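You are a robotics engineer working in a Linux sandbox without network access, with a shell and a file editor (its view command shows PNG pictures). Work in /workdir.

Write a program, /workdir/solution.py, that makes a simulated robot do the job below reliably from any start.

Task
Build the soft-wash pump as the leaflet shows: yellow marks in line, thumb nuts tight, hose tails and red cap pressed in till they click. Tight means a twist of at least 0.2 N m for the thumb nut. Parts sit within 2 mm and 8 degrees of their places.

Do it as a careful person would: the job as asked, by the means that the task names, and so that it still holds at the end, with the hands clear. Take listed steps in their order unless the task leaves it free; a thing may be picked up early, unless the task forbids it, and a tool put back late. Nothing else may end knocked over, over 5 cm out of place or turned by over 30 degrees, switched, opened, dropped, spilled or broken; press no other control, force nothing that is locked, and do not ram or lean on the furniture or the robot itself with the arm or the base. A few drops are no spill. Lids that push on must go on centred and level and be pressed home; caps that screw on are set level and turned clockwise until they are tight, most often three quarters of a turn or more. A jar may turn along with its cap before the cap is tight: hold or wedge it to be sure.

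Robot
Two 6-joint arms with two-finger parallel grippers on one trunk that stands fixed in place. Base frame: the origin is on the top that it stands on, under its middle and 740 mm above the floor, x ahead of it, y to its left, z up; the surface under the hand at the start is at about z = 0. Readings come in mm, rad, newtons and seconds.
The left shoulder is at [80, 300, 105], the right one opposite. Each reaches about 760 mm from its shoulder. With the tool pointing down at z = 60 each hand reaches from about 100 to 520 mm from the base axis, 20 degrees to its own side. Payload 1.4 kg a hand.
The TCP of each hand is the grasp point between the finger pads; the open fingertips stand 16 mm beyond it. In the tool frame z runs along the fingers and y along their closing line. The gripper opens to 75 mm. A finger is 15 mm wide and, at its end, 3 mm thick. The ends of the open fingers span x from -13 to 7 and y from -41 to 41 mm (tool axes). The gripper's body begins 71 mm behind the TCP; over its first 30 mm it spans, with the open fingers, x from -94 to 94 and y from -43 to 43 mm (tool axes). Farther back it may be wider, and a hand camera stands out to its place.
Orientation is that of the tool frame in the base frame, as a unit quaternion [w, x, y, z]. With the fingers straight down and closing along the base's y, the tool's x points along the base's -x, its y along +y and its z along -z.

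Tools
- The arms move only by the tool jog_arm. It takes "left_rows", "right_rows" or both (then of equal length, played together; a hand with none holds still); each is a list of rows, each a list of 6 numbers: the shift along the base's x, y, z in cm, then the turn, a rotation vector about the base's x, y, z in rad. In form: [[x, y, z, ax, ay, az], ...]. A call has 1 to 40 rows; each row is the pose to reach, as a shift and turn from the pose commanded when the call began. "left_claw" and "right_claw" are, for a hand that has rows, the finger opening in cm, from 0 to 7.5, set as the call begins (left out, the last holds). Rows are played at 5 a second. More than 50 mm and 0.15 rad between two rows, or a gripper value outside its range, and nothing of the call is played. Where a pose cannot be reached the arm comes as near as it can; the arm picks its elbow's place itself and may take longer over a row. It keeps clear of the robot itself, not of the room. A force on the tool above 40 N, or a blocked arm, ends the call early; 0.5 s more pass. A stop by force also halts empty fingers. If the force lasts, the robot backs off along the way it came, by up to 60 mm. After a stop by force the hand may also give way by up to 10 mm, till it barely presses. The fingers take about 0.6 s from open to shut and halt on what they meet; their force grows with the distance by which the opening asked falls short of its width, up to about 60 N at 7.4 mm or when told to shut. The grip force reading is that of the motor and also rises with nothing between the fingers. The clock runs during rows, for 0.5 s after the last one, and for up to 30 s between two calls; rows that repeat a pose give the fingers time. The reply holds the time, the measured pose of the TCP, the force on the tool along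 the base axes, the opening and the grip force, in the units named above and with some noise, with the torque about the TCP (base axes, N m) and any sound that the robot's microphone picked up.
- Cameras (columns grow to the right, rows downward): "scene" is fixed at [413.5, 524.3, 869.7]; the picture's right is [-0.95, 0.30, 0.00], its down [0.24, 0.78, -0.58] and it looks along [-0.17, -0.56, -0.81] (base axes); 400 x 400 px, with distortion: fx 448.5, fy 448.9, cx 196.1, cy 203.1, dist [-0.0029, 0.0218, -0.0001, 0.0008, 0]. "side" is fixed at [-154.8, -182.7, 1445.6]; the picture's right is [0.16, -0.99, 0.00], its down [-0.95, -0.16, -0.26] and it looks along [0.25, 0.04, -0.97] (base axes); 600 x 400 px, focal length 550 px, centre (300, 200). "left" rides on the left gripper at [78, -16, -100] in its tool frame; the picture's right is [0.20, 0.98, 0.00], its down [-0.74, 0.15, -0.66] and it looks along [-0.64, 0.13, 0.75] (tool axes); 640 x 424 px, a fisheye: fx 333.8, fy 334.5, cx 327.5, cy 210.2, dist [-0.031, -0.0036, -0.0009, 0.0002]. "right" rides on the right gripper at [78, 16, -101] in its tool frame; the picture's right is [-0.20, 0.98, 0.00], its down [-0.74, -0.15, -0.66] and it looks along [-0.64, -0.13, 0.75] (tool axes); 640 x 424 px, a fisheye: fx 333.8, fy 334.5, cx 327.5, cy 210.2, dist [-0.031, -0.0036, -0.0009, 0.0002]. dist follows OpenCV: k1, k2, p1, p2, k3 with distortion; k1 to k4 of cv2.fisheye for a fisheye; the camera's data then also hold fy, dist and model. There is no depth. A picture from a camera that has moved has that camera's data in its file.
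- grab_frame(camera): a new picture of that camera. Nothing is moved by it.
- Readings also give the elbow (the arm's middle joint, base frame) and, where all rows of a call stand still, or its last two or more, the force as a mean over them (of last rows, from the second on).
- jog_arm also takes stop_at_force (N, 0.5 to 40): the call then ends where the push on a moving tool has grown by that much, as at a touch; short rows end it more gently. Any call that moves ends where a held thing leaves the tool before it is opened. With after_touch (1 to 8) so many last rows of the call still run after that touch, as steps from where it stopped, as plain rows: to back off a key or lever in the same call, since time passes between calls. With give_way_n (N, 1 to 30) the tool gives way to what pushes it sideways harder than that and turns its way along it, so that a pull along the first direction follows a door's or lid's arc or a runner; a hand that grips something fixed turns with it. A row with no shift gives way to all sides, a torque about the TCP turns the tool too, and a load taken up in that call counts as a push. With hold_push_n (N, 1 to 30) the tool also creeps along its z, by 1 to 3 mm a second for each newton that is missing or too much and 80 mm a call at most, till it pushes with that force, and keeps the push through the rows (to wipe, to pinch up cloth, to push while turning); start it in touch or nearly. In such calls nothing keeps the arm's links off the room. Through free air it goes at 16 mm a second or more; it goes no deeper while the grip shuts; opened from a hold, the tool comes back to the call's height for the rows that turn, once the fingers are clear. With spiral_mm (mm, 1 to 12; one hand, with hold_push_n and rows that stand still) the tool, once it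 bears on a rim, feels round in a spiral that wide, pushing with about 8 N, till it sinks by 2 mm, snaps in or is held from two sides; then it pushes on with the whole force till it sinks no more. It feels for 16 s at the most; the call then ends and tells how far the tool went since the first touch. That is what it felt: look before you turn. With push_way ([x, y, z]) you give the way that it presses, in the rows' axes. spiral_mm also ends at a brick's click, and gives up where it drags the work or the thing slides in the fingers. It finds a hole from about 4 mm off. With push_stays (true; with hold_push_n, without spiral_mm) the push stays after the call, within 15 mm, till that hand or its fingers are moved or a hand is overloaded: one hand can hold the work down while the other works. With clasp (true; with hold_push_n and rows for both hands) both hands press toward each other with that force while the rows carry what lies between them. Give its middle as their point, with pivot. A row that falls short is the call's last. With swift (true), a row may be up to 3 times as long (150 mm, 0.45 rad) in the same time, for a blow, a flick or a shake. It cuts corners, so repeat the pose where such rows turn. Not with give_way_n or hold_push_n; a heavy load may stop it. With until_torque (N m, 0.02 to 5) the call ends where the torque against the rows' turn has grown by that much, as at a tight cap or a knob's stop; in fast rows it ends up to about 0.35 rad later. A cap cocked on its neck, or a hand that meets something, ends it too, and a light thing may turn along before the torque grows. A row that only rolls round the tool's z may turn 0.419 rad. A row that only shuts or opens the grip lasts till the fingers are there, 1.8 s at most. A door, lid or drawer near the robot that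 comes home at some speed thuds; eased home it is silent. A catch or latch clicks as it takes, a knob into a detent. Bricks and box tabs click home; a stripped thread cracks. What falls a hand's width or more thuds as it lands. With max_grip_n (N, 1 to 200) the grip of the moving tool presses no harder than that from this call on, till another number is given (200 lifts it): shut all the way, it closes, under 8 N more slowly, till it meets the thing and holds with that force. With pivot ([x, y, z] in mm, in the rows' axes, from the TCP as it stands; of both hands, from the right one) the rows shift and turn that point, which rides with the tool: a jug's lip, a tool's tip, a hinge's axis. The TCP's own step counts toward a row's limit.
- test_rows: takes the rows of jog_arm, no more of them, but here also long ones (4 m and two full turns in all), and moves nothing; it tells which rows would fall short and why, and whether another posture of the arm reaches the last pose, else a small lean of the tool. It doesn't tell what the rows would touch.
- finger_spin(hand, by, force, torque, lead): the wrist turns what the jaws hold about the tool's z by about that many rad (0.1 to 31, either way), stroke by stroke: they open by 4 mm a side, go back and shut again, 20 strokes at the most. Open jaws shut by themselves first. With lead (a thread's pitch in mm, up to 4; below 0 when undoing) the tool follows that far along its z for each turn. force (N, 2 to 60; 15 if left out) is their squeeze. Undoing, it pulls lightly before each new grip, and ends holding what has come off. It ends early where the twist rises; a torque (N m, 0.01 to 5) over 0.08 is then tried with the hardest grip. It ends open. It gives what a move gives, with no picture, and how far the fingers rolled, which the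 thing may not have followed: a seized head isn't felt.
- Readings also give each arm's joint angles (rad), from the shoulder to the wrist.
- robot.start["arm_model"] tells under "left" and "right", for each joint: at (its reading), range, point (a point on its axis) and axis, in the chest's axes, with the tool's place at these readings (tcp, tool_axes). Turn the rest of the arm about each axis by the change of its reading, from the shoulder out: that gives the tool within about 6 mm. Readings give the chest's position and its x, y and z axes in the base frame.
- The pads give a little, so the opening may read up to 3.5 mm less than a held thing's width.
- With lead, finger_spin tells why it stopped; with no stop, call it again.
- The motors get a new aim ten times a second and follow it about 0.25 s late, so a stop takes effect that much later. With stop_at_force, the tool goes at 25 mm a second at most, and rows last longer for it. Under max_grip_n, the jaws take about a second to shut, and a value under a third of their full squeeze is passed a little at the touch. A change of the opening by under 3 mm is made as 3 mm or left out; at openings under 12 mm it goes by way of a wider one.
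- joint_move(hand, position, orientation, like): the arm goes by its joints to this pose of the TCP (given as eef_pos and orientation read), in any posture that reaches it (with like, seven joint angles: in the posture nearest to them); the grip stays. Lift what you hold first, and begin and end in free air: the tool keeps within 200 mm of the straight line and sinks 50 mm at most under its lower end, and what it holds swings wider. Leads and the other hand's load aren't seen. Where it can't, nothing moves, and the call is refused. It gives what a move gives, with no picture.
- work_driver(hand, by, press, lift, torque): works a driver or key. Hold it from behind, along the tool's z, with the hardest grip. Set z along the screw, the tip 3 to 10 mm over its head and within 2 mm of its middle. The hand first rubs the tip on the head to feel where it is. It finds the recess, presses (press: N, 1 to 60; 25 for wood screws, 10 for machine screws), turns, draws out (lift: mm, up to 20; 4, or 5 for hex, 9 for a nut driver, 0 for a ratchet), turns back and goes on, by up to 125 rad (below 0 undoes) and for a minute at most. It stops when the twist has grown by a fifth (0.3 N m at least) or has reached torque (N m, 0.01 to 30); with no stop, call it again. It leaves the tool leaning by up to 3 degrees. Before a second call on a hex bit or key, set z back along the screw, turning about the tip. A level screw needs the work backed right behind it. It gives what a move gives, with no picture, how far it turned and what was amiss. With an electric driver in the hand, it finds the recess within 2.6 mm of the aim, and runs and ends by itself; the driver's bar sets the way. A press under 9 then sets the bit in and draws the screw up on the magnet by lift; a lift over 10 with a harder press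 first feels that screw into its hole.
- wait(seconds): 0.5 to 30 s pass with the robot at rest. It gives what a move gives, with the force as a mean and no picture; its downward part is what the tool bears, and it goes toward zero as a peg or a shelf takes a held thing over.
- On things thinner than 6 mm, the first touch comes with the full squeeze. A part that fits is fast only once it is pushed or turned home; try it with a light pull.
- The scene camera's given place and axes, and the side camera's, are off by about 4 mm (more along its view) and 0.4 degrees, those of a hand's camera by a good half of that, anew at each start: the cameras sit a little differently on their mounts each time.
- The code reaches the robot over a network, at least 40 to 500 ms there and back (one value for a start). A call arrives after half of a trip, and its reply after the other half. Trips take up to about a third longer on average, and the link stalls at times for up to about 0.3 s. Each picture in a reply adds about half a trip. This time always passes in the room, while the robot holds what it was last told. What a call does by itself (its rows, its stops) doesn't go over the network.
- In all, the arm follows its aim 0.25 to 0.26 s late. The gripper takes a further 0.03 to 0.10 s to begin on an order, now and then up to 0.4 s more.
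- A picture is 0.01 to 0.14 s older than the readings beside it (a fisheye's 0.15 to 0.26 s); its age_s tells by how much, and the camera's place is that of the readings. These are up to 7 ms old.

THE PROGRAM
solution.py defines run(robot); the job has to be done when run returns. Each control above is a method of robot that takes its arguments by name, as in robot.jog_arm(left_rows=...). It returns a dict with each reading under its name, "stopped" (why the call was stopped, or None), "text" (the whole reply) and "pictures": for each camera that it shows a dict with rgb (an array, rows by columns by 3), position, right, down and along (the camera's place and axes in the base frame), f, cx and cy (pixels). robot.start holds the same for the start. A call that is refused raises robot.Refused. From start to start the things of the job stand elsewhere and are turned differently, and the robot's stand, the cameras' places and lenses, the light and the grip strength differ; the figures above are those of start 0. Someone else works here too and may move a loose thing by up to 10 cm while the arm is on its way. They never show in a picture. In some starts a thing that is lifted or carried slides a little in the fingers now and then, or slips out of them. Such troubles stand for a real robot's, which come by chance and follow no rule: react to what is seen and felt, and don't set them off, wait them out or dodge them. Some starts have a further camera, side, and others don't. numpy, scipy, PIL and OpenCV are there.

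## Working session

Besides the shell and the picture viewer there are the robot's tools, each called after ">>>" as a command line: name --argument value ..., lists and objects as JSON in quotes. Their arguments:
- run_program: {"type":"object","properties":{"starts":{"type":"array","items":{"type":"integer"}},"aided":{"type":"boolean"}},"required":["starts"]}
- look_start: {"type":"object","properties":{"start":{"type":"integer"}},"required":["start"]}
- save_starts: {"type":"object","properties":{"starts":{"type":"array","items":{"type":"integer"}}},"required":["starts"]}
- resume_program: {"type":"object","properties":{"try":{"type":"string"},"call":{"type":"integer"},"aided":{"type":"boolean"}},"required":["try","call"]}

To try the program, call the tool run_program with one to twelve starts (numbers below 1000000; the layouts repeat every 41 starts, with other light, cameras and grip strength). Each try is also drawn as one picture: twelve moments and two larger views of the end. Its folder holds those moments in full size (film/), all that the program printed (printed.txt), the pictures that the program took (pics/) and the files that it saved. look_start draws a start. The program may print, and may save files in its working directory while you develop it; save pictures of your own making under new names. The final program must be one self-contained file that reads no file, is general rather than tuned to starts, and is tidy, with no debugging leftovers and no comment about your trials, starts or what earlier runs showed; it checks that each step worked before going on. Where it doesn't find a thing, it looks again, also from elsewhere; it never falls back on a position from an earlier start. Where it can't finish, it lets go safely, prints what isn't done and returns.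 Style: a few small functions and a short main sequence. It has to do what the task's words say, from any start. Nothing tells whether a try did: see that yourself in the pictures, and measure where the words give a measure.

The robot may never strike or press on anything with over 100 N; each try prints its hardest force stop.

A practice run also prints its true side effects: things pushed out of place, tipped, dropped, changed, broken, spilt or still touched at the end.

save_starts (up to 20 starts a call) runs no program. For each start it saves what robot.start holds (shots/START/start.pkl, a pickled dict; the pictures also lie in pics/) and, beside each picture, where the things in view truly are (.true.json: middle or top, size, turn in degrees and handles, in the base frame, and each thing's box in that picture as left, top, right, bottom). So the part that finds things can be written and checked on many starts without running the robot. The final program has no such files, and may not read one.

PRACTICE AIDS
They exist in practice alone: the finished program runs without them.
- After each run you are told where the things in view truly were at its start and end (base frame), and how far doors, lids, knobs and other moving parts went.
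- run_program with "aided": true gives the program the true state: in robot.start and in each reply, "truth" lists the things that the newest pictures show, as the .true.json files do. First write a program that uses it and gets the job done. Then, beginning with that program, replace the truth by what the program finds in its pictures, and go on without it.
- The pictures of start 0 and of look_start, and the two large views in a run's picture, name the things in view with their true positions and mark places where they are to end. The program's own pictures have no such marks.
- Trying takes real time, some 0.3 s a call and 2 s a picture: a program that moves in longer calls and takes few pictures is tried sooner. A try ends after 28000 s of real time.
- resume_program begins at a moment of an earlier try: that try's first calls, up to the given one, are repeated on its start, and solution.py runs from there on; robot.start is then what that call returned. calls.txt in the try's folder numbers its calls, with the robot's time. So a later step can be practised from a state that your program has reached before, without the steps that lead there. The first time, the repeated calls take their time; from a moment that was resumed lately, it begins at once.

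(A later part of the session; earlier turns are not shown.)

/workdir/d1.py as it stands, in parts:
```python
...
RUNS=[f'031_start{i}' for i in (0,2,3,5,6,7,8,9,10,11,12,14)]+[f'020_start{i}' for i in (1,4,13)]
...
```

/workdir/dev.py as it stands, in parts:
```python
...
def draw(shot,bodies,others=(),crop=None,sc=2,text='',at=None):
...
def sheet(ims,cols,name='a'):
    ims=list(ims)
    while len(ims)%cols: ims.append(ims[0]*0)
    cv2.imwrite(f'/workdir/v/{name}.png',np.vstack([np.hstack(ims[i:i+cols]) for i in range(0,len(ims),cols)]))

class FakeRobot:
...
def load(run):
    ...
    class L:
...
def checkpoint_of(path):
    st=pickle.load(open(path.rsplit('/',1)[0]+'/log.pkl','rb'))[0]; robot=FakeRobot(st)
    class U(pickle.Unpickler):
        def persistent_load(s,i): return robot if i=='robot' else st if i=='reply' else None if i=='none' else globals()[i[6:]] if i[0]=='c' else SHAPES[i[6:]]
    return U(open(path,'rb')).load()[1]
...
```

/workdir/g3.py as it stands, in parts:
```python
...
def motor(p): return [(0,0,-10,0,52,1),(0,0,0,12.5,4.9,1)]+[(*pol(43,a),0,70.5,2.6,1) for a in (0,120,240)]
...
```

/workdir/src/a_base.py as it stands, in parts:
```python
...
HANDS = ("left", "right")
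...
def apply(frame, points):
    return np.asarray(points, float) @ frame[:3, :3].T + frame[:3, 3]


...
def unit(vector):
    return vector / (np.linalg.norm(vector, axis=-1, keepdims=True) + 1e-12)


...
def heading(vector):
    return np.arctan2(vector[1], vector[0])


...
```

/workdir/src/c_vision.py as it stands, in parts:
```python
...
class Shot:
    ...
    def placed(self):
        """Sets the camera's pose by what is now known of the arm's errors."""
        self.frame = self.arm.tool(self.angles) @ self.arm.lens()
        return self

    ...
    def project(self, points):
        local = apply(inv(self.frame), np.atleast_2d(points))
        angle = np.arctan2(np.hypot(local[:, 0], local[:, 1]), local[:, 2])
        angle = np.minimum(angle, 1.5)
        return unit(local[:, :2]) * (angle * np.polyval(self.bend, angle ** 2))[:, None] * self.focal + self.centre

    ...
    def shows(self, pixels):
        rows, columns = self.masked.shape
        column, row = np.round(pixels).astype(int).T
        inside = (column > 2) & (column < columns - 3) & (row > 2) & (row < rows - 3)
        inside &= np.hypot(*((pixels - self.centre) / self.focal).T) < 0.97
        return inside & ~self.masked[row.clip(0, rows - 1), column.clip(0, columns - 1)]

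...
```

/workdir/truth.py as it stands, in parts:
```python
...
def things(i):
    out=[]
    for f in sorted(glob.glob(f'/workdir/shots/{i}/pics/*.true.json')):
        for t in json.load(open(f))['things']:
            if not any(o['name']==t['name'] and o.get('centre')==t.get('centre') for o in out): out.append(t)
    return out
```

```bash
cd /workdir && cat t.py t2.py t3.py aid.py dbg.py d1.py d3.py d3.sh ed.py show.py brief.py; ls runs | tail -30
```

```text
def run(robot):
    if SAVED: scene = restore(robot, SAVED)
    else:
        scene = Scene(robot)
        find_motor(scene)
        for arm in scene.arms: learn_errors(scene, arm)
        shots = [s for arm in scene.arms[::-1] for s in survey(scene, arm, spots_of(scene, arm))]
        for s in shots: read_hues(scene, s); LOG[s.n]['note'] = 'survey'; LOG[s.n]['others'] = s.others
        find_leaflet(scene, shots)
        truth = robot.start['truth']; truth = truth['things'] if isinstance(truth, dict) else truth
        scene.loose = [t for t in map(thing_of, truth) if t]
        checkpoint(scene, 0)
    for k, seat in enumerate(STEPS[:13]):
        if k >= len(scene.built) - 1:
            mount(scene, seat)
            checkpoint(scene, k + 1)


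def run(robot):
    scene = restore(robot, SAVED)
    for arm in scene.arms: arm.clicks = 0; arm.chain.limits[2, 0] = 0.45
    t = [t for t in scene.loose if t.middle[0] < 150][0]; t.frame = turned(t.frame, -UP * 1.57, t.middle)
    for seat in STEPS[len(scene.built) - 1:]:
        for _ in range(4):
            thing = next(thing for thing in scene.loose if thing.kind == seat.kind)
            arm, grasp, stop, cost = plan_move(scene, thing, release_frames(scene, seat)[:1], rise_over(seat))
            note(None, 'PLAN', seat.kind, arm.name, thing.middle, np.arctan2(-grasp[2, 0], -grasp[2, 2]), stop and stop.rest[:3, 3], cost)
            pick(scene, arm, thing, grasp)
            if stop is None: break
            put_down(scene, arm, stop)
        insert(scene, arm, seat)
        let_go(scene, arm, rise_over(seat) + 5)
        scene.built.append((SHAPES[seat.kind], seat.frame))
        note(look(scene, arm), 'placed', seat.kind, draw=[(scene.built, scene.motor.frame, [])])
        checkpoint(scene, 'placed%d' % (len(scene.built) - 1))
        note(None, 'clicked', press_home(scene, seat))
        checkpoint(scene, len(scene.built) - 1)
    for arm in scene.arms: park(scene, arm)


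def run(robot):
    scene = Scene(robot)
    find_motor(scene)
    for arm in scene.arms: learn_errors(scene, arm)
    shots = [s for arm in scene.arms[::-1] for s in survey(scene, arm, spots_of(scene, arm))]
    for s in shots: read_hues(scene, s); LOG[s.n]['note'] = 'survey'; LOG[s.n]['others'] = s.others
    note(None, 'leaflet', find_leaflet(scene, shots))
    checkpoint(scene, 0)


NAME={'cam bearing':'bearing','diaphragm piston':'piston','inlet valve':'inlet','outlet valve':'outlet','thumb nut':'nut','hose tail':'tail','drive housing':'housing','diaphragm plate':'diaphragm','valve plate':'plate','pump cover':'cover'}
def thing_of(t):
    k = NAME.get(t['name']) or ('cap' if 'cap' in t['name'] else None)
    if k is None: return None
    yaw = t['yaw'] + (90 if k in PLATES else 180 if k == 'nut' else 0)
    th = Thing(k, SHAPES[k].resting(np.radians(t['tilt']), np.radians(yaw), np.array(t['centre']) * (1, 1, 0)))
    th.frame[2, 3] += t['centre'][2] - th.middle[2] if abs(t['centre'][2] - th.middle[2]) > 2.5 else 0
    return th


import pickle as _pk, traceback as _tb, io as _io, os as _os, base64 as _b64, zlib as _zl
np.set_printoptions(suppress=True, linewidth=200, precision=1)
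LOG, MOVES, DEG, NOTES = [], [], np.array([1, 1, 1, 57.3, 57.3, 57.3]), []
_shot = Arm.shot
def _s(self):
    s = _shot(self)
    s.n = len(LOG)
    LOG.append(dict(h=self.name, angles=s.angles, gap=self.gap, frame=s.frame, errors=self.errors.copy(), t=self.reply['time_s'], masked=np.packbits(s.masked), draw=[], text=[], truth=TRUTH[0]))
    return s
Arm.shot = _s
CALLS = [0]
def note(shot, *items, draw=()):
    def f(x):
        if isinstance(x, Fit): return 'sh %.2f/%d' % (x.share, x.count)
        if isinstance(x, float): return '%.2f' % x
        return str(x)
    text = ' '.join(map(f, items))
    NOTES.append('c%d ' % CALLS[0] + ('#%d ' % shot.n if shot is not None else '') + text)
    if shot is not None:
        LOG[shot.n]['text'].append(text); LOG[shot.n]['others'] = getattr(shot, 'others', None)
        for bodies, frame, others in draw:
            view = shot.close_up() if len(bodies) == 1 and bodies[0][0] is not SHAPES['motor'] else shot
            LOG[shot.n]['draw'].append(view.outline([(s, frame @ a) for s, a in bodies], others)[1].astype(np.float32))
            LOG[shot.n].setdefault('fits', []).append(([(next(k for k in SHAPES if SHAPES[k] is s), a) for s, a in bodies], frame))
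class _Proxy:
    def __init__(s, r): s.r = r; s.start = r.start; s.Refused = r.Refused
    def __getattr__(s, name):
        fn = getattr(s.r, name)
        def call(**o):
            rep = fn(**o); CALLS[0] += 1
            if 'truth' in rep: TRUTH[0] = rep['truth']
            if name in ('grab_frame', 'test_rows'): return rep
            for l in rep['text'].split('\n'):
                if l and not (l.startswith(('left_', 'right_', 'time_s', 'chest')) or 'joints allow' in l): note(None, '  !', l[:300])
            return rep
        return call
TRUTH = [None]
_play = Arm.play
def _p(self, path, **o):
    a0, q0 = self.aim, self.angles
    r = _play(self, path, **o)
    MOVES.append(dict(c=CALLS[0], h=self.name, aim0=a0, q0=q0, path=np.array(path), q=self.angles, o=o, force=self.force, moment=self.reply[self.name + '_moment'], gap=self.gap))
    return r
Arm.play = _p
class _P(_pk.Pickler):
    def persistent_id(s, o):
        if isinstance(o, _Proxy): return 'robot'
        if isinstance(o, type) and globals().get(o.__name__) is o and o.__module__ == Arm.__module__: return 'class ' + o.__name__
        if isinstance(o, Shape):
            for k in SHAPES:
                if SHAPES[k] is o: return 'shape ' + k
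        if isinstance(o, Shot): return 'none'
        if isinstance(o, dict) and 'pictures' in o: return 'reply'
def checkpoint(scene, name):
    b = _io.BytesIO(); _P(b).dump((CALLS[0], scene)); open('cp_%s.pkl' % name, 'wb').write(b.getvalue()); note(None, 'CHECKPOINT', name)
def restore(robot, data):
    class U(_pk.Unpickler):
        def persistent_load(s, i): return robot if i == 'robot' else robot.start if i == 'reply' else None if i == 'none' else globals()[i[6:]] if i[0] == 'c' else SHAPES[i[6:]]
    CALLS[0], scene = U(_io.BytesIO(data)).load()
    return scene
_run = run
def run(robot):
    try:
        _run(_Proxy(robot))
    except Exception:
        note(None, _tb.format_exc()); print(_tb.format_exc()[-600:])
    open('notes.txt', 'w').write('\n'.join(NOTES) + '\n')
    _pk.dump(({k: v for k, v in robot.start.items() if k != 'truth'}, LOG, MOVES), open('log.pkl', 'wb'))
from dev import *
from truth import things
def survey_of(run):
    d=glob.glob(f'/workdir/runs/{run}')[0]; sc=checkpoint_of(d+'/cp_0.pkl'); arms,L=load(run); shots=[]
    for i in range(len(L)):
        if L[i].e.get('note')=='survey':
            s=L[i]; s.arm=sc.arms[HANDS.index(s.e['h'])]; s.others=s.e['others']; g=s.arm.gap; s.arm.gap=s.gap
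            s.frame=s.arm.lens(); s.masked=s.arm.own_outline(s); s.arm.gap=g; s.placed(); shots.append(s)
    T=things(int(d.split('start')[-1])%41)
    for s in shots:
        t=s.e['truth'] or []; t=t['things'] if isinstance(t,dict) else t
        for x in t:
            if not any(o['name']==x['name'] and np.abs(np.subtract(o['centre'],x['centre'])).max()<5 for o in T): T.append(x)
    return sc,shots,T
COL=np.array([(40,70,40),(230,230,230),(0,255,0),(255,90,0),(0,220,255),(0,120,255),(0,0,255)],np.float32)
RUNS=[f'031_start{i}' for i in (0,2,3,5,6,7,8,9,10,11,12,14)]+[f'020_start{i}' for i in (1,4,13)]
def top_image(v):
    im=(v.votes[...,None]*COL[:,None,None]).sum(0)/np.maximum(v.seen,0.5)[...,None]
    return im
if __name__=='__main__':
    ims=[]
    for r in RUNS[int(sys.argv[1]):int(sys.argv[2])]:
        sc,shots,T=survey_of(r); v=TopView(shots,(300,0),690); im=top_image(v).astype(np.uint8).copy()
        for t in T:
            c=((np.array(t['centre'][:2])-v.places[0,0,:2])/3).round().astype(int); cv2.circle(im,(int(c[1]),int(c[0])),7,(255,0,255),1)
        im=np.ascontiguousarray(im[115:355][::-1,::-1]); cv2.putText(im,r[4:]+' %d'%len(T),(3,12),0,0.42,(0,255,255),1); ims.append(im)
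    sheet(ims,3)
from d2 import *
import collections
want=dict(housing=1,diaphragm=1,plate=1,cover=1,bearing=1,piston=3,inlet=3,outlet=1,nut=3,tail=2,cap=1)
f=lambda g:'%s %.0f z%.0f e%.2f f%.2f a%.0f'%(g.kind,np.degrees(lean(g.frame)),g.middle[2],g.edges,g.fill,getattr(g,'area',0))
ims=[]
for r in RUNS[int(sys.argv[1]):int(sys.argv[2])]:
    sc,shots,T=survey_of(r); sc.loose=[]; t0=time.time(); take_stock(sc,shots); c=collections.Counter(t.kind for t in sc.loose)
    print(r,'%.0fs'%(time.time()-t0),{k:c[k]-want[k] for k in want if c[k]!=want[k]})
    for b in sc.loose:
        t=min(T,key=lambda t:np.linalg.norm(np.subtract(t['centre'],b.middle)[:2])); d=np.linalg.norm(np.subtract(t['centre'],b.middle)[:2])
        ok=d<22 and NAME.get(t['name'])==b.kind and abs(np.degrees(lean(b.frame))-t['tilt'])<8
        if ok and b.kind=='nut': ok=abs(wrap(heading(b.frame[:3,2])-np.radians(t['yaw']+180)))<0.3
        if not ok and (d<22 or b.kind not in ('cap','tail') or c[b.kind]>want[b.kind]): print('   ','BAD' if d<22 else ' ? ',b.middle[:2].round().astype(int),f(b),'' if d>22 else (t['name'],t['tilt']))
        if b.kind=='tail': s=best_shots([x for x in shots],b.middle+UP*0) or sorted(shots,key=lambda s:np.linalg.norm(s.frame[:3,3]-b.middle)+1e3*~s.shows(s.project(b.middle))[0]); ims.append(draw(s[0],[(b.shape,b.frame)],crop=60,sc=3,text=r[9:]+' %.2f'%b.edges))
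sheet(ims,8,'t'+sys.argv[1])
export OMP_NUM_THREADS=1 OPENBLAS_NUM_THREADS=1; (python3 d3.py 0 8 > v/o1 2>&1 & python3 d3.py 8 99 > v/o2 2>&1; wait); cat v/o1 v/o2 | head -70
def sub(f,a,b):
    f='/workdir/src/'+f if '/' not in f and f[1]=='_' else f
    s=open(f).read(); assert a in s,(f,a); open(f,'w').write(s.replace(a,b,1))
def cut(f,a,b,new):
    """replaces from the start of a up to (not including) b; b=None: to the end"""
    f='/workdir/src/'+f if '/' not in f and f[1]=='_' else f
    s=open(f).read(); i=s.index(a); j=len(s) if b is None else s.index(b,i+1); open(f,'w').write(s[:i]+new+s[j:])
# show.py RUN n n n ... [-c crop] : pictures with the fitted outlines
from dev import *
a=sys.argv[2:]; crop=0; sc=1.0; cols=3; plain='-p' in a
if plain: a.remove('-p')
for fl in ('-c','-s','-n'):
    if fl in a:
        i=a.index(fl); v=float(a[i+1]); del a[i:i+2]
        if fl=='-c': crop=int(v)
        elif fl=='-s': sc=v
        else: cols=int(v)
d=glob.glob(f'/workdir/runs/{sys.argv[1]}*')[0]; LOG=pickle.load(open(d+'/log.pkl','rb'))[1]
fs=sorted([f for f in glob.glob(d+'/pics/*.png') if f.endswith(('left.png','right.png'))],key=lambda f:int(f.split('/')[-1].split('_')[0]))[-len(LOG):]
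ns=[k for x in a for k in (range(int(x.split('-')[0]),int(x.split('-')[1])+1) if '-' in x else [int(x)])]; ims=[]
for n in ns:
    e=LOG[n]; im=(255*(cv2.imread(fs[n])/255.)**.6).astype(np.uint8)
    m=(e['draw'][0].min(0)+e['draw'][0].max(0))/2 if e['draw'] and len(e['draw'][0]) else np.array([320,180])
    M=np.array([[sc,0,sc*(crop/2-m[0])],[0,sc,sc*(crop/2-m[1])]]) if crop else np.array([[sc,0,0],[0,sc,0.]]); M[:,2]+=(sc-1)/2*0
    im=cv2.warpAffine(im,M,(int(crop*sc),)*2 if crop else (int(640*sc),int(424*sc)),flags=cv2.INTER_CUBIC)
    for px,col in zip([] if plain else e['draw'],[(255,255,0),(255,0,255),(0,255,255)]*3):
        for u in px@M[:,:2].T+M[:,2]: cv2.circle(im,tuple(np.round(u).astype(int)),0 if sc<2 else 1,col,-1)
    cv2.putText(im,f'{n} '+' '.join(t.split()[0] for t in e['text']),(3,12),0,0.42,(0,255,255),1); ims.append(im)
sheet(ims,min(cols,len(ims)))
import sys,glob,re
for d in sorted(glob.glob(f'/workdir/runs/{sys.argv[1]}*')):
    print('==',d.split('/')[-1]); out=''
    for l in open(d+'/notes.txt'):
        w=l.split(); v=re.search(r'\[(.*?)\]',l); v=v.group(1).split() if v else []
        if 'PLAN' in l: print(out); out=re.sub(r'\s+',' ',l.strip()).replace('PLAN ','')+' |'
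        elif ' peck ' in l: out+=' p(%s)'%','.join(v[:3])
        elif 'OFFSET' in l: out+=' O(%s)'%','.join(v[:3]) if float(v[2])<15 else ''
        elif ' touch ' in l: out+=' T(%s)'%','.join(v[:3])
        elif ' gap ' in l: out+=' gap'+w[2]
        elif '!' in l and 'stops so far' not in l or 'Trouble' in l or 'Error' in l: out+=' '+l.strip()[:90]
    print(out)
017_start4
018_start1
018_start13
018_start4
019_start1
020_start1
020_start13
020_start4
021_start4
022_start4
023_start4
024_start4
025_start13
026_start4
027_start4
028_start4
029_start4
030_start4
031_start0
031_start10
031_start11
031_start12
031_start14
031_start2
031_start3
031_start5
031_start6
031_start7
031_start8
031_start9
```

```bash
cd /workdir && cat dev.py truth.py d2.py; ls shots | head -3; ls shots/0 shots/0/pics; python3 -c "
import json;d=json.load(open('shots/0/pics/000_scene.true.json'));print(json.dumps(d)[:2500])"
```

```text
import glob,pickle,json,sys
exec(''.join(open(f).read() for f in sorted(glob.glob('/workdir/src/[a-y]_*.py'))))
np.set_printoptions(suppress=True,linewidth=200,precision=2)
def draw(shot,bodies,others=(),crop=None,sc=2,text='',at=None):
    _,px,_=shot.outline(bodies,others) if bodies else (0,np.zeros((0,2)),0)
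    im=(255*(shot.rgb[:,:,::-1].clip(0,255)/255.)**0.65).astype(np.uint8); im[shot.masked]=im[shot.masked]*0.8+(0,0,40)
    if crop:
        m=at if at is not None else ((px.min(0)+px.max(0))/2 if len(px) else np.array([320,150])); M=np.array([[sc,0,crop/2*sc-sc*m[0]],[0,sc,crop/2*sc-sc*m[1]]]); size=(int(crop*sc),)*2
    else: M=np.array([[sc,0,0],[0,sc,0.]]); size=(int(640*sc),int(424*sc))
    im=cv2.warpAffine(im,M,size,flags=cv2.INTER_CUBIC)
    for u in px@M[:,:2].T+M[:,2]: cv2.circle(im,tuple(np.round(u).astype(int)),0 if sc<1.5 else 1,(255,255,0),-1)
    cv2.putText(im,text,(3,12),0,0.42,(0,255,255),1); return im
def sheet(ims,cols,name='a'):
    ims=list(ims)
    while len(ims)%cols: ims.append(ims[0]*0)
    cv2.imwrite(f'/workdir/v/{name}.png',np.vstack([np.hstack(ims[i:i+cols]) for i in range(0,len(ims),cols)]))

class FakeRobot:
    def __init__(s,st): s.start=st
def load(run):
    d=glob.glob(f'/workdir/runs/{run}')[0]
    st,LOG=pickle.load(open(d+'/log.pkl','rb'))[:2]
    if 'right' not in st['pictures'] or 'left' not in st['pictures']: st=pickle.load(open('/workdir/shots/%s/start.pkl'%d.split('start')[-1],'rb'))
    arms={h:Arm(FakeRobot(st),h) for h in HANDS}
    fs=sorted([f for f in glob.glob(d+'/pics/*.png') if not f.split('/')[-1].startswith('000_') and f.endswith(('left.png','right.png'))],key=lambda f:int(f.split('/')[-1].split('_')[0]))
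    fs=fs[-len(LOG):]
    class L:
        def __len__(s): return len(LOG)
        def __getitem__(s,i):
            e=LOG[i]; pic=dict(st['pictures'][e['h']]); pic['rgb']=cv2.imread(fs[i])[:,:,::-1]
            sh=Shot(pic); a=arms[e['h']]; sh.arm,sh.angles,sh.gap,sh.frame,sh.n,sh.e=a,e['angles'],e['gap'],e['frame'],i,e
            a.errors=e['errors']; sh.masked=np.unpackbits(e['masked']).reshape(424,640)>0; sh.file=fs[i]; return sh
    return arms,L()

import io,time
def checkpoint_of(path):
    st=pickle.load(open(path.rsplit('/',1)[0]+'/log.pkl','rb'))[0]; robot=FakeRobot(st)
    class U(pickle.Unpickler):
        def persistent_load(s,i): return robot if i=='robot' else st if i=='reply' else None if i=='none' else globals()[i[6:]] if i[0]=='c' else SHAPES[i[6:]]
    return U(open(path,'rb')).load()[1]
def note(*a,**k): pass
DEG=np.array([1,1,1,57.3,57.3,57.3])
import json,glob
def things(i):
    out=[]
    for f in sorted(glob.glob(f'/workdir/shots/{i}/pics/*.true.json')):
        for t in json.load(open(f))['things']:
            if not any(o['name']==t['name'] and o.get('centre')==t.get('centre') for o in out): out.append(t)
    return out
from d1 import *
import pickle
NAME={'cam bearing':'bearing','diaphragm piston':'piston','inlet valve':'inlet','outlet valve':'outlet','thumb nut':'nut','hose tail':'tail','drive housing':'housing','diaphragm plate':'diaphragm','valve plate':'plate','pump cover':'cover','pressure cap':'cap'}
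if __name__=='__main__':
  for r in RUNS[int(sys.argv[1]):int(sys.argv[2])]:
    sc,shots,T=survey_of(r); sc.loose=[]; out=r[4:]
    for kind in PLATES:
        t0=time.time(); place,score=plate_place(shots,kind,(300,0),690); t=[t for t in T if NAME.get(t['name'])==kind][0]
        sh=best_shots(shots,place); th=turn_plate(sc,sh,kind,place,sc.bodies()); s=th.scores; k=s.argmax(); far=np.abs(wrap(np.arange(len(s))-k,len(s)))>3
        out+=' | %s %.2f n%d d%s y%.0f e%.2f f%.2f m%.1f'%(kind[:3],score,len(sh),(th.middle-t['centre'])[:2].round().astype(int),np.degrees(wrap(heading(th.frame[:3,0])-np.radians(t['yaw']+90),2*np.pi if kind=='cover' else THIRD)),th.edges,th.fill,(s[k]-np.median(s))/(s[far].max()-np.median(s)))
    print(out)
0
1
10
shots/0:
pics
start.pkl

shots/0/pics:
000_left.json
000_left.png
000_left.true.json
000_right.json
000_right.png
000_right.true.json
000_scene.json
000_scene.png
000_scene.true.json
000_side.json
000_side.png
000_side.true.json
{"time_s": 0.0, "things": [{"name": "cam bearing", "centre": [169.0, -188.0, 6.0], "size": [32.0, 32.0, 12.0], "yaw": 81.0, "tilt": 0, "foot_top_z": [0.0, 12.0], "box": [197, 153, 209, 165]}, {"name": "drive housing", "centre": [132.0, -71.0, 10.0], "size": [102.0, 104.0, 20.0], "yaw": -18.0, "tilt": 0, "foot_top_z": [0.0, 20.0], "box": [211, 170, 255, 210]}, {"name": "diaphragm plate", "centre": [184.0, 131.0, 8.0], "size": [102.0, 104.0, 16.0], "yaw": -32.0, "tilt": 0, "foot_top_z": [0.0, 16.0], "box": [236, 283, 262, 292]}, {"name": "diaphragm piston", "centre": [439.0, -160.0, 8.0], "size": [18.0, 18.0, 16.0], "yaw": -177.0, "tilt": 0, "foot_top_z": [0.0, 16.0], "box": [96, 187, 104, 196]}, {"name": "inlet valve", "centre": [90.0, -172.0, 8.0], "size": [16.0, 16.0, 16.0], "yaw": -23.0, "tilt": 0, "foot_top_z":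 [0.0, 16.0], "box": [231, 152, 237, 159]}, {"name": "diaphragm piston", "centre": [249.0, -56.0, 8.0], "size": [18.0, 18.0, 16.0], "yaw": -21.0, "tilt": 0, "foot_top_z": [0.0, 16.0], "box": [184, 201, 192, 211]}, {"name": "inlet valve", "centre": [205.0, -330.0, 8.0], "size": [16.0, 16.0, 16.0], "yaw": 149.0, "tilt": 0, "foot_top_z": [0.0, 16.0], "box": [171, 119, 177, 127]}, {"name": "diaphragm piston", "centre": [297.0, -492.0, 8.0], "size": [18.0, 18.0, 16.0], "yaw": 52.0, "tilt": 0, "foot_top_z": [0.0, 16.0], "box": [124, 88, 131, 94]}, {"name": "inlet valve", "centre": [218.0, -169.0, 8.0], "size": [16.0, 16.0, 16.0], "yaw": 17.0, "tilt": 0, "foot_top_z": [0.0, 16.0], "box": [184, 164, 190, 172]}, {"name": "valve plate", "centre": [419.0, 39.0, 15.0], "size": [102.0, 104.0, 30.0], "yaw": -80.0, "tilt": 0, "foot_top_z": [0.0, 30.0], "box": [101, 237, 150, 275]}, {"name": "outlet valve", "centre": [290.0, 22.0, 8.0], "size": [16.0, 16.0, 16.0], "yaw": 2.0, "tilt": 0, "foot_top_z": [0.0, 16.0], "box": [177, 234, 185, 243]}, {"name": "pump cover", "centre": [357.0, 222.0, 22.0], "size": [102.0, 104.0, 44.0], "yaw": 23.0, "tilt": 0, "foot_top_z": [0.0, 44.0], "box": [162, 313, 203, 359]}, {"name": "thumb nut", "centre": [385.0, -214.0, 13.0], "size": [26.0, 26.0, 32.0], "yaw": -133.0, "tilt": 90, "foot_top_z": [0.0, 26.0]}, {"name": "thumb nut", "centre": [114.0, -223.0, 13.0], "size": [26.0, 26.0, 32.0], "yaw": 93.0, "tilt": 90, "foot_top_z": [0.0, 26.0], "box": [213, 135, 223, 149]}, {"name": "thumb nut", "centre": [303.0, -468.0, 13.0], "size": [26.0, 26.0, 32.0], "yaw": -104.0, "tilt": 90, "foot_top_z": [-5.0, 31.0], "box": [121, 92, 134, 101
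```

View /workdir/v/t0.png

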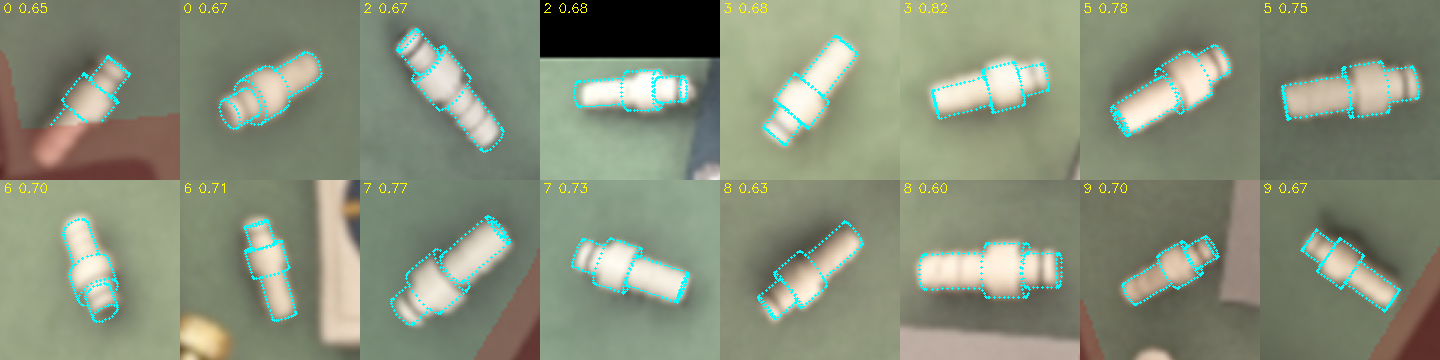

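View /workdir/start0/pics/000_scene.png

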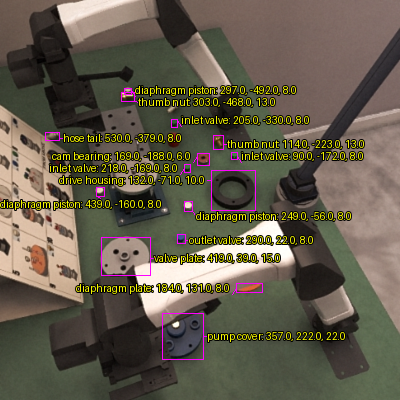

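```bash
cd /workdir && python3 - <<'E'
from truth import things
import collections
names=collections.Counter()
for i in range(40):
    T=things(i); out=[]
    for t in T:
        names[t['name']]+=1
        n=t['name']; tilt=t.get('tilt',0); z=t.get('centre',[0,0,0])[2]
        usual={'thumb nut':(90,),'hose tail':(97,98,99)}.get(n,(0,))
        if tilt not in usual or (n not in('pump cover','valve plate') and z>13.5): out.append('%s t%d z%d (%d,%d)'%(n.split()[-1] if 'valve' not in n else n.split()[0],tilt,z,*t['centre'][:2]))
    print(i,len(T),'; '.join(out))
print(names)
E
cat runs/031_start0/printed.txt | head; ls runs/031_start0
```

```text
0 16 
1 16 
2 16 
3 16 piston t180 z8 (410,-6)
4 16 
5 16 
6 16 
7 16 
8 16 
9 16 
10 16 
11 16 
12 16 tail t0 z25 (365,42)
13 16 
14 16 
15 16 
16 16 
17 16 
18 16 
19 16 inlet t180 z8 (315,8); inlet t90 z8 (293,-9)
20 16 
21 16 
22 16 
23 16 
24 16 
25 16 
26 16 
27 16 
28 16 
29 16 
30 16 
31 16 nut t71 z11 (407,-359)
32 16 
33 16 
34 16 
35 16 
36 16 piston t180 z8 (301,104)
37 16 
38 16 
39 16 
Counter({'thumb nut': 120, 'diaphragm piston': 119, 'inlet valve': 119, 'hose tail': 42, 'cam bearing': 40, 'drive housing': 40, 'diaphragm plate': 40, 'valve plate': 40, 'outlet valve': 40, 'pump cover': 40})
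calls.txt
cp_0.pkl
film
film.png
log.pkl
notes.txt
pics
printed.txt
solution.py
```

```bash
cd /workdir && cat > q13.py <<'E'
from d1 import *
ims=[]
for r in RUNS:
    d=glob.glob(f'/workdir/runs/{r}')[0]; sc=checkpoint_of(d+'/cp_0.pkl'); arms,L=load(r)
    best=None
    for i in range(min(len(L),22)):
        s=L[i]; s.arm=sc.arms[HANDS.index(s.e['h'])]; s.placed()
        p=apply(sc.motor.frame,(-52,0,-5)); v=s.frame[:3,3]-p
        if s.shows(s.project(p))[0]:
            q=-unit(v)[0]-np.linalg.norm(v)/1000
            if best is None or q>best[0]: best=(q,i)
    s=L[best[1]]; s.arm=sc.arms[HANDS.index(s.e['h'])]; s.placed()
    ims.append(draw(s,[],crop=170,sc=1.6,at=s.project(sc.motor.frame[:3,3])[0],text=r[4:]+' yaw %.0f'%np.degrees(heading(sc.motor.frame[:3,0]))))
sheet(ims,5)
E
python3 q13.py
```

```text
(no output)
```

View /workdir/v/a.png

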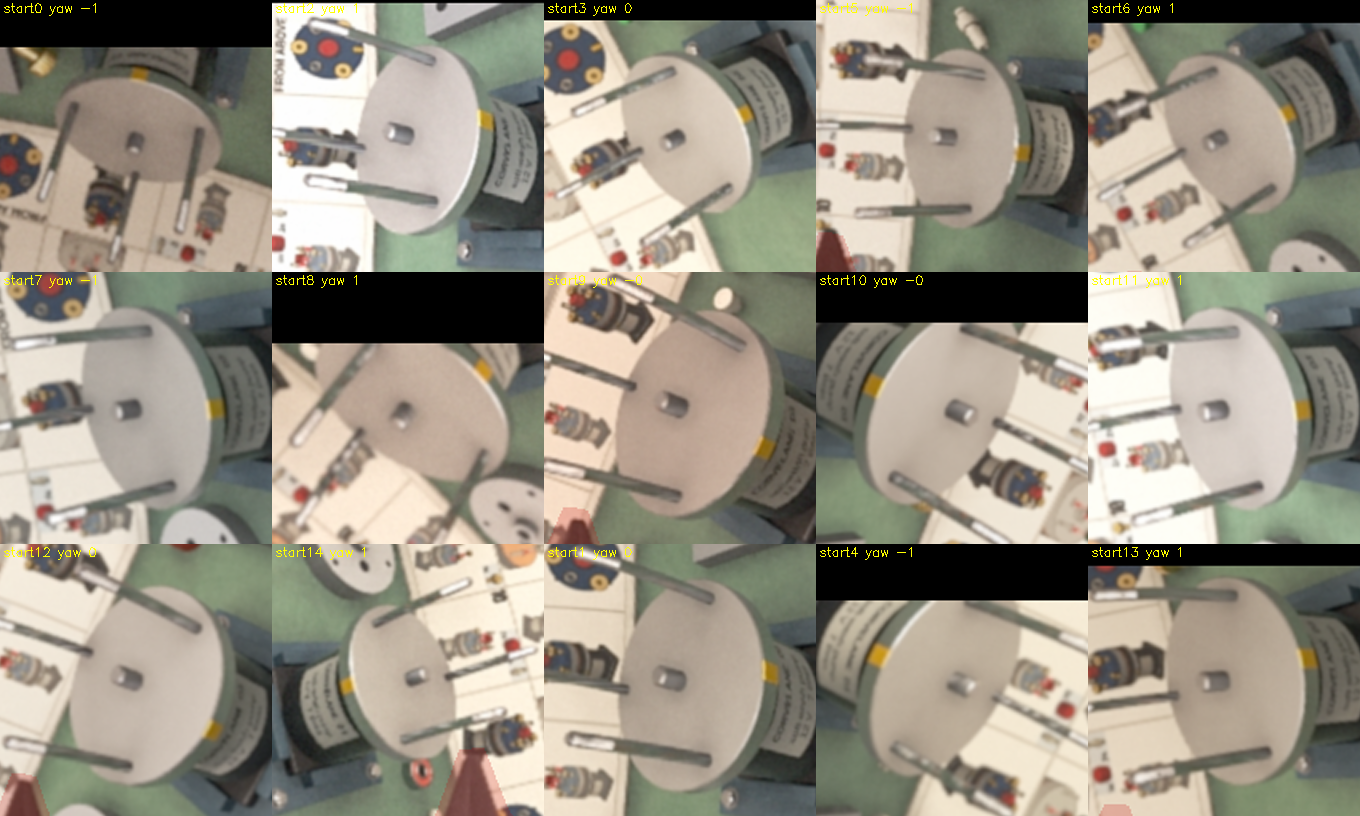

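```bash
cd /workdir && grep -v "miss\|stops so far" runs/030_start4/notes.txt | cut -c1-170 | head -70; grep -v "miss\|stops so far" runs/029_start4/notes.txt | cut -c1-170 | head -36
```

```text
c732 PLAN tail right [465.  116.    8.6] -1.12 None 6.24
c738 #0 locate tail [ 2.2 -5.5  2.1 -0.3  0.2 -1.3] sh 0.60/149
c741 #1 locate tail [-1.4 -1.6  0.1 -1.4  1.2 -1.4] sh 0.54/291
c747 #2 locate tail [ 0.1 -0.4 -0.5  0.1 -0.1  0.8] sh 0.50/428
c748 gap 15.30 16.50 53.40
c750 #3 held [-0.2  0.4 -0.3  0.2 -0.5  0.5] sh 0.42/100 sh 0.42/100
c750 best tool 3.19
c753 #4 held [-0.1 -0.  -0.1 -0.  -0.2 -0. ] sh 0.46/93 sh 0.45/93
c753 #4 pump [-0.1 -0.2  0.9  0.2  0.1 -1.2] sh 0.72/742
c753 #4 OFFSET tail [-0.2  0.5  0.1] [  0.9   0.7 121.2] [2.6 1.5 1. ]
c756 #5 pump [-0.7 -0.1  0.8  0.1  0.1 -1. ] sh 0.74/722
c756 #5 OFFSET tail [ 1.2 -0.3  5. ] [ -0.5  -0.2 120.8] [3.3 2.3 0.8]
c756 CHECKPOINT hover17
c757 peck [-0.6  0.2 -7.8] [ 0.5 -0.5  0. ] [-6.7  0.1 -2.6]
c759 #6 pump [-0.8 -0.1  0.3 -0.   0.2 -1. ] sh 0.68/763
c759 #6 OFFSET tail [-0.2  0.5 -7.6] [  0.8  -1.8 121. ] [1.7 0.6 0.8]
c762 #7 placed tail
c762 CHECKPOINT placed17
c762 press plan 6.23 57
c762 PRESS left 0.40
c768 #8 pump [-1.   0.7  0.8  0.2  0.2 -1.1] sh 0.52/729
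c771 #9 pump [-0.5  1.2  0.4  0.5 -0.1 -0.6] sh 0.48/743
c774 press 4.00 [ 0.4  0.4 -0.5 -0.   0.   0. ] [0.9 0.1 3.9] 10.90
c775 press 7.00 [ 0.5  0.8 -0.5 -0.   0.1  0. ] [ 0.7 -0.3  6.1] 10.90
c776 press 10.00 [ 0.2  0.  -0.8  0.1  0.1 -0.1] [-0.7  0.1  7.8] 10.90
c777 press 13.00 [ 0.3  0.3 -1.1  0.1  0.1 -0.1] [ 0.8 -1.3 13. ] 10.90
c778 press 16.00 [-0.2  0.1 -1.6  0.3  0.2 -0. ] [ 0.6 -1.1 16.4] 10.90
c779 press 19.00 [-0.6  0.4 -2.   0.2  0.1 -0. ] [-1.1  1.  17. ] 10.90
c780 press 22.00 [-1.1  0.6 -2.7  0.3  0.2 -0. ] [-0.5 -0.2 19.6] 10.90
c781   ! heard: snap
c781 press 25.00 [-1.4  1.2 -6.8  0.6  1.  -0. ] [ 1.3 -0.7 22.6] 10.90
c784 clicked True
c784 CHECKPOINT 17
c785 PLAN tail left [102.  -15.    8.6] -1.25 [235.9 -17.7  11.2] 13.85
c790 #10 locate tail [ 7.1 -6.  -2.2  0.2  0.2  1.8] sh 0.46/149
c793 #11 locate tail [ 0.2 -0.   2.1  0.3  0.2 -0.5] sh 0.36/296
c793 Traceback (most recent call last):
  File "solution.py", line 1772, in run
    _run(_Proxy(robot))
    ~~~~^^^^^^^^^^^^^^^
  File "solution.py", line 1696, in run
    pick(scene, arm, thing, grasp)
    ~~~~^^^^^^^^^^^^^^^^^^^^^^^^^^
  File "solution.py", line 1385, in pick
    locate(scene, shots, thing, 8)
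    ~~~~~~^^^^^^^^^^^^^^^^^^^^^^^^
  File "solution.py", line 1373, in locate
    raise Trouble(f"the {thing.kind} is not where it was seen")
<run_path>.Trouble: the tail is not where it was seen

c688 PLAN cap left [224. 221.  12.] 0.50 None 1.22
c693 #0 locate cap [ 5.1 -1.1  1.2  0.  -0.3 -0. ] sh 0.48/153
c696 #1 locate cap [ 1.5 -0.1 -0.4 -0.3 -0.8 -0.2] sh 0.44/296
c698 #2 locate cap [ 0.7 -0.4  0.  -1.4 -0.6 -5.4] sh 0.41/446
c699 gap 30.30 31.60 53.50
c701 #3 held [-0.4  0.7 -0.1  0.5  0.8 -0.3] sh 0.48/103 sh 0.47/102
c701 best tool 0.15
c704 #4 held [ 0.1 -0.1  0.1  0.1 -0.2 -0. ] sh 0.61/104 sh 0.55/103
c704 #4 pump [-0.9  1.1  0.4  0.   0.8 -0.8] sh 0.56/624
c704 #4 OFFSET cap [-0.5 -1.4  6.4] [  0.3  -0.7 -29.1] [ 1.7 -0.5  0.4]
c707 #5 pump [-1.3  1.1  0.5  0.1  0.9 -0.9] sh 0.60/636
c707 #5 OFFSET cap [0.3 1.1 5.1] [  0.1  -0.1 -29. ] [ 0.1  0.2 -0.6]
c707 CHECKPOINT hover16
c708 peck [-0.6  0.2 -0.7] [-0.7  0.2  0. ] [ 1.6 -0.8  2.9]
c709 #6 pump [-1.1  0.8  0.   0.1  0.8 -1. ] sh 0.56/635
c709 #6 OFFSET cap [-0.5  0.4 -0.2] [ -0.   -1.  -28.7] [ 1.6 -0.8  2.9]
c709 touch [-0.2  0.1  0.2]
c710 peck [ 0.7 -0.8 -5.6] [-0.3 -0.1  0. ] [ 0.   1.8 -2.2]
c712 #7 pump [-0.4  0.6  1.  -0.  -0.  -1.1] sh 0.56/648
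c712 #7 OFFSET cap [ 2.1 -0.4 -7.7] [ -0.1  -0.7 -28.5] [ 1.3 -0.6  3.5]
c715 #8 placed cap
c715 CHECKPOINT placed16
c715 press plan 6.53 51
c715 PRESS left 0.50
c720 #9 pump [-1.8  0.9  0.8  0.2  0.6 -1.2] sh 0.53/694
c723 #10 pump [-1.6  0.7  0.5  0.   0.7 -1.3] sh 0.58/726
c726 press 4.00 [-0.6  0.2 -1.3  0.3  0.1 -0.2] [0.1 0.1 4.1] 0.00
c727 press 7.00 [-0.6  0.4 -1.7  0.3  0.1 -0.2] [ 1.6 -1.1  8.8] 0.00
c728   ! heard: snap
c728 press 10.00 [-0.2  0.4 -3.2  0.4  0.3 -0.1] [ 0.1 -0.2 10.3] 0.00
c731 clicked True
c731 CHECKPOINT 16
c732 PLAN tail right [465.  116.    8.6] -1.12 None 5.48
c738 #11 locate tail [ 1.2 -7.2  2.1 -0.6  0.5 -1.4] sh 0.49/179
c741 #12 locate tail [-1.9 -1.8  1.2 -1.2  1.   0. ] sh 0.51/349
c748 #13 locate tail [ 0.8  0.7 -0.9  0.3 -0.2 -0.9] sh 0.47/520
```

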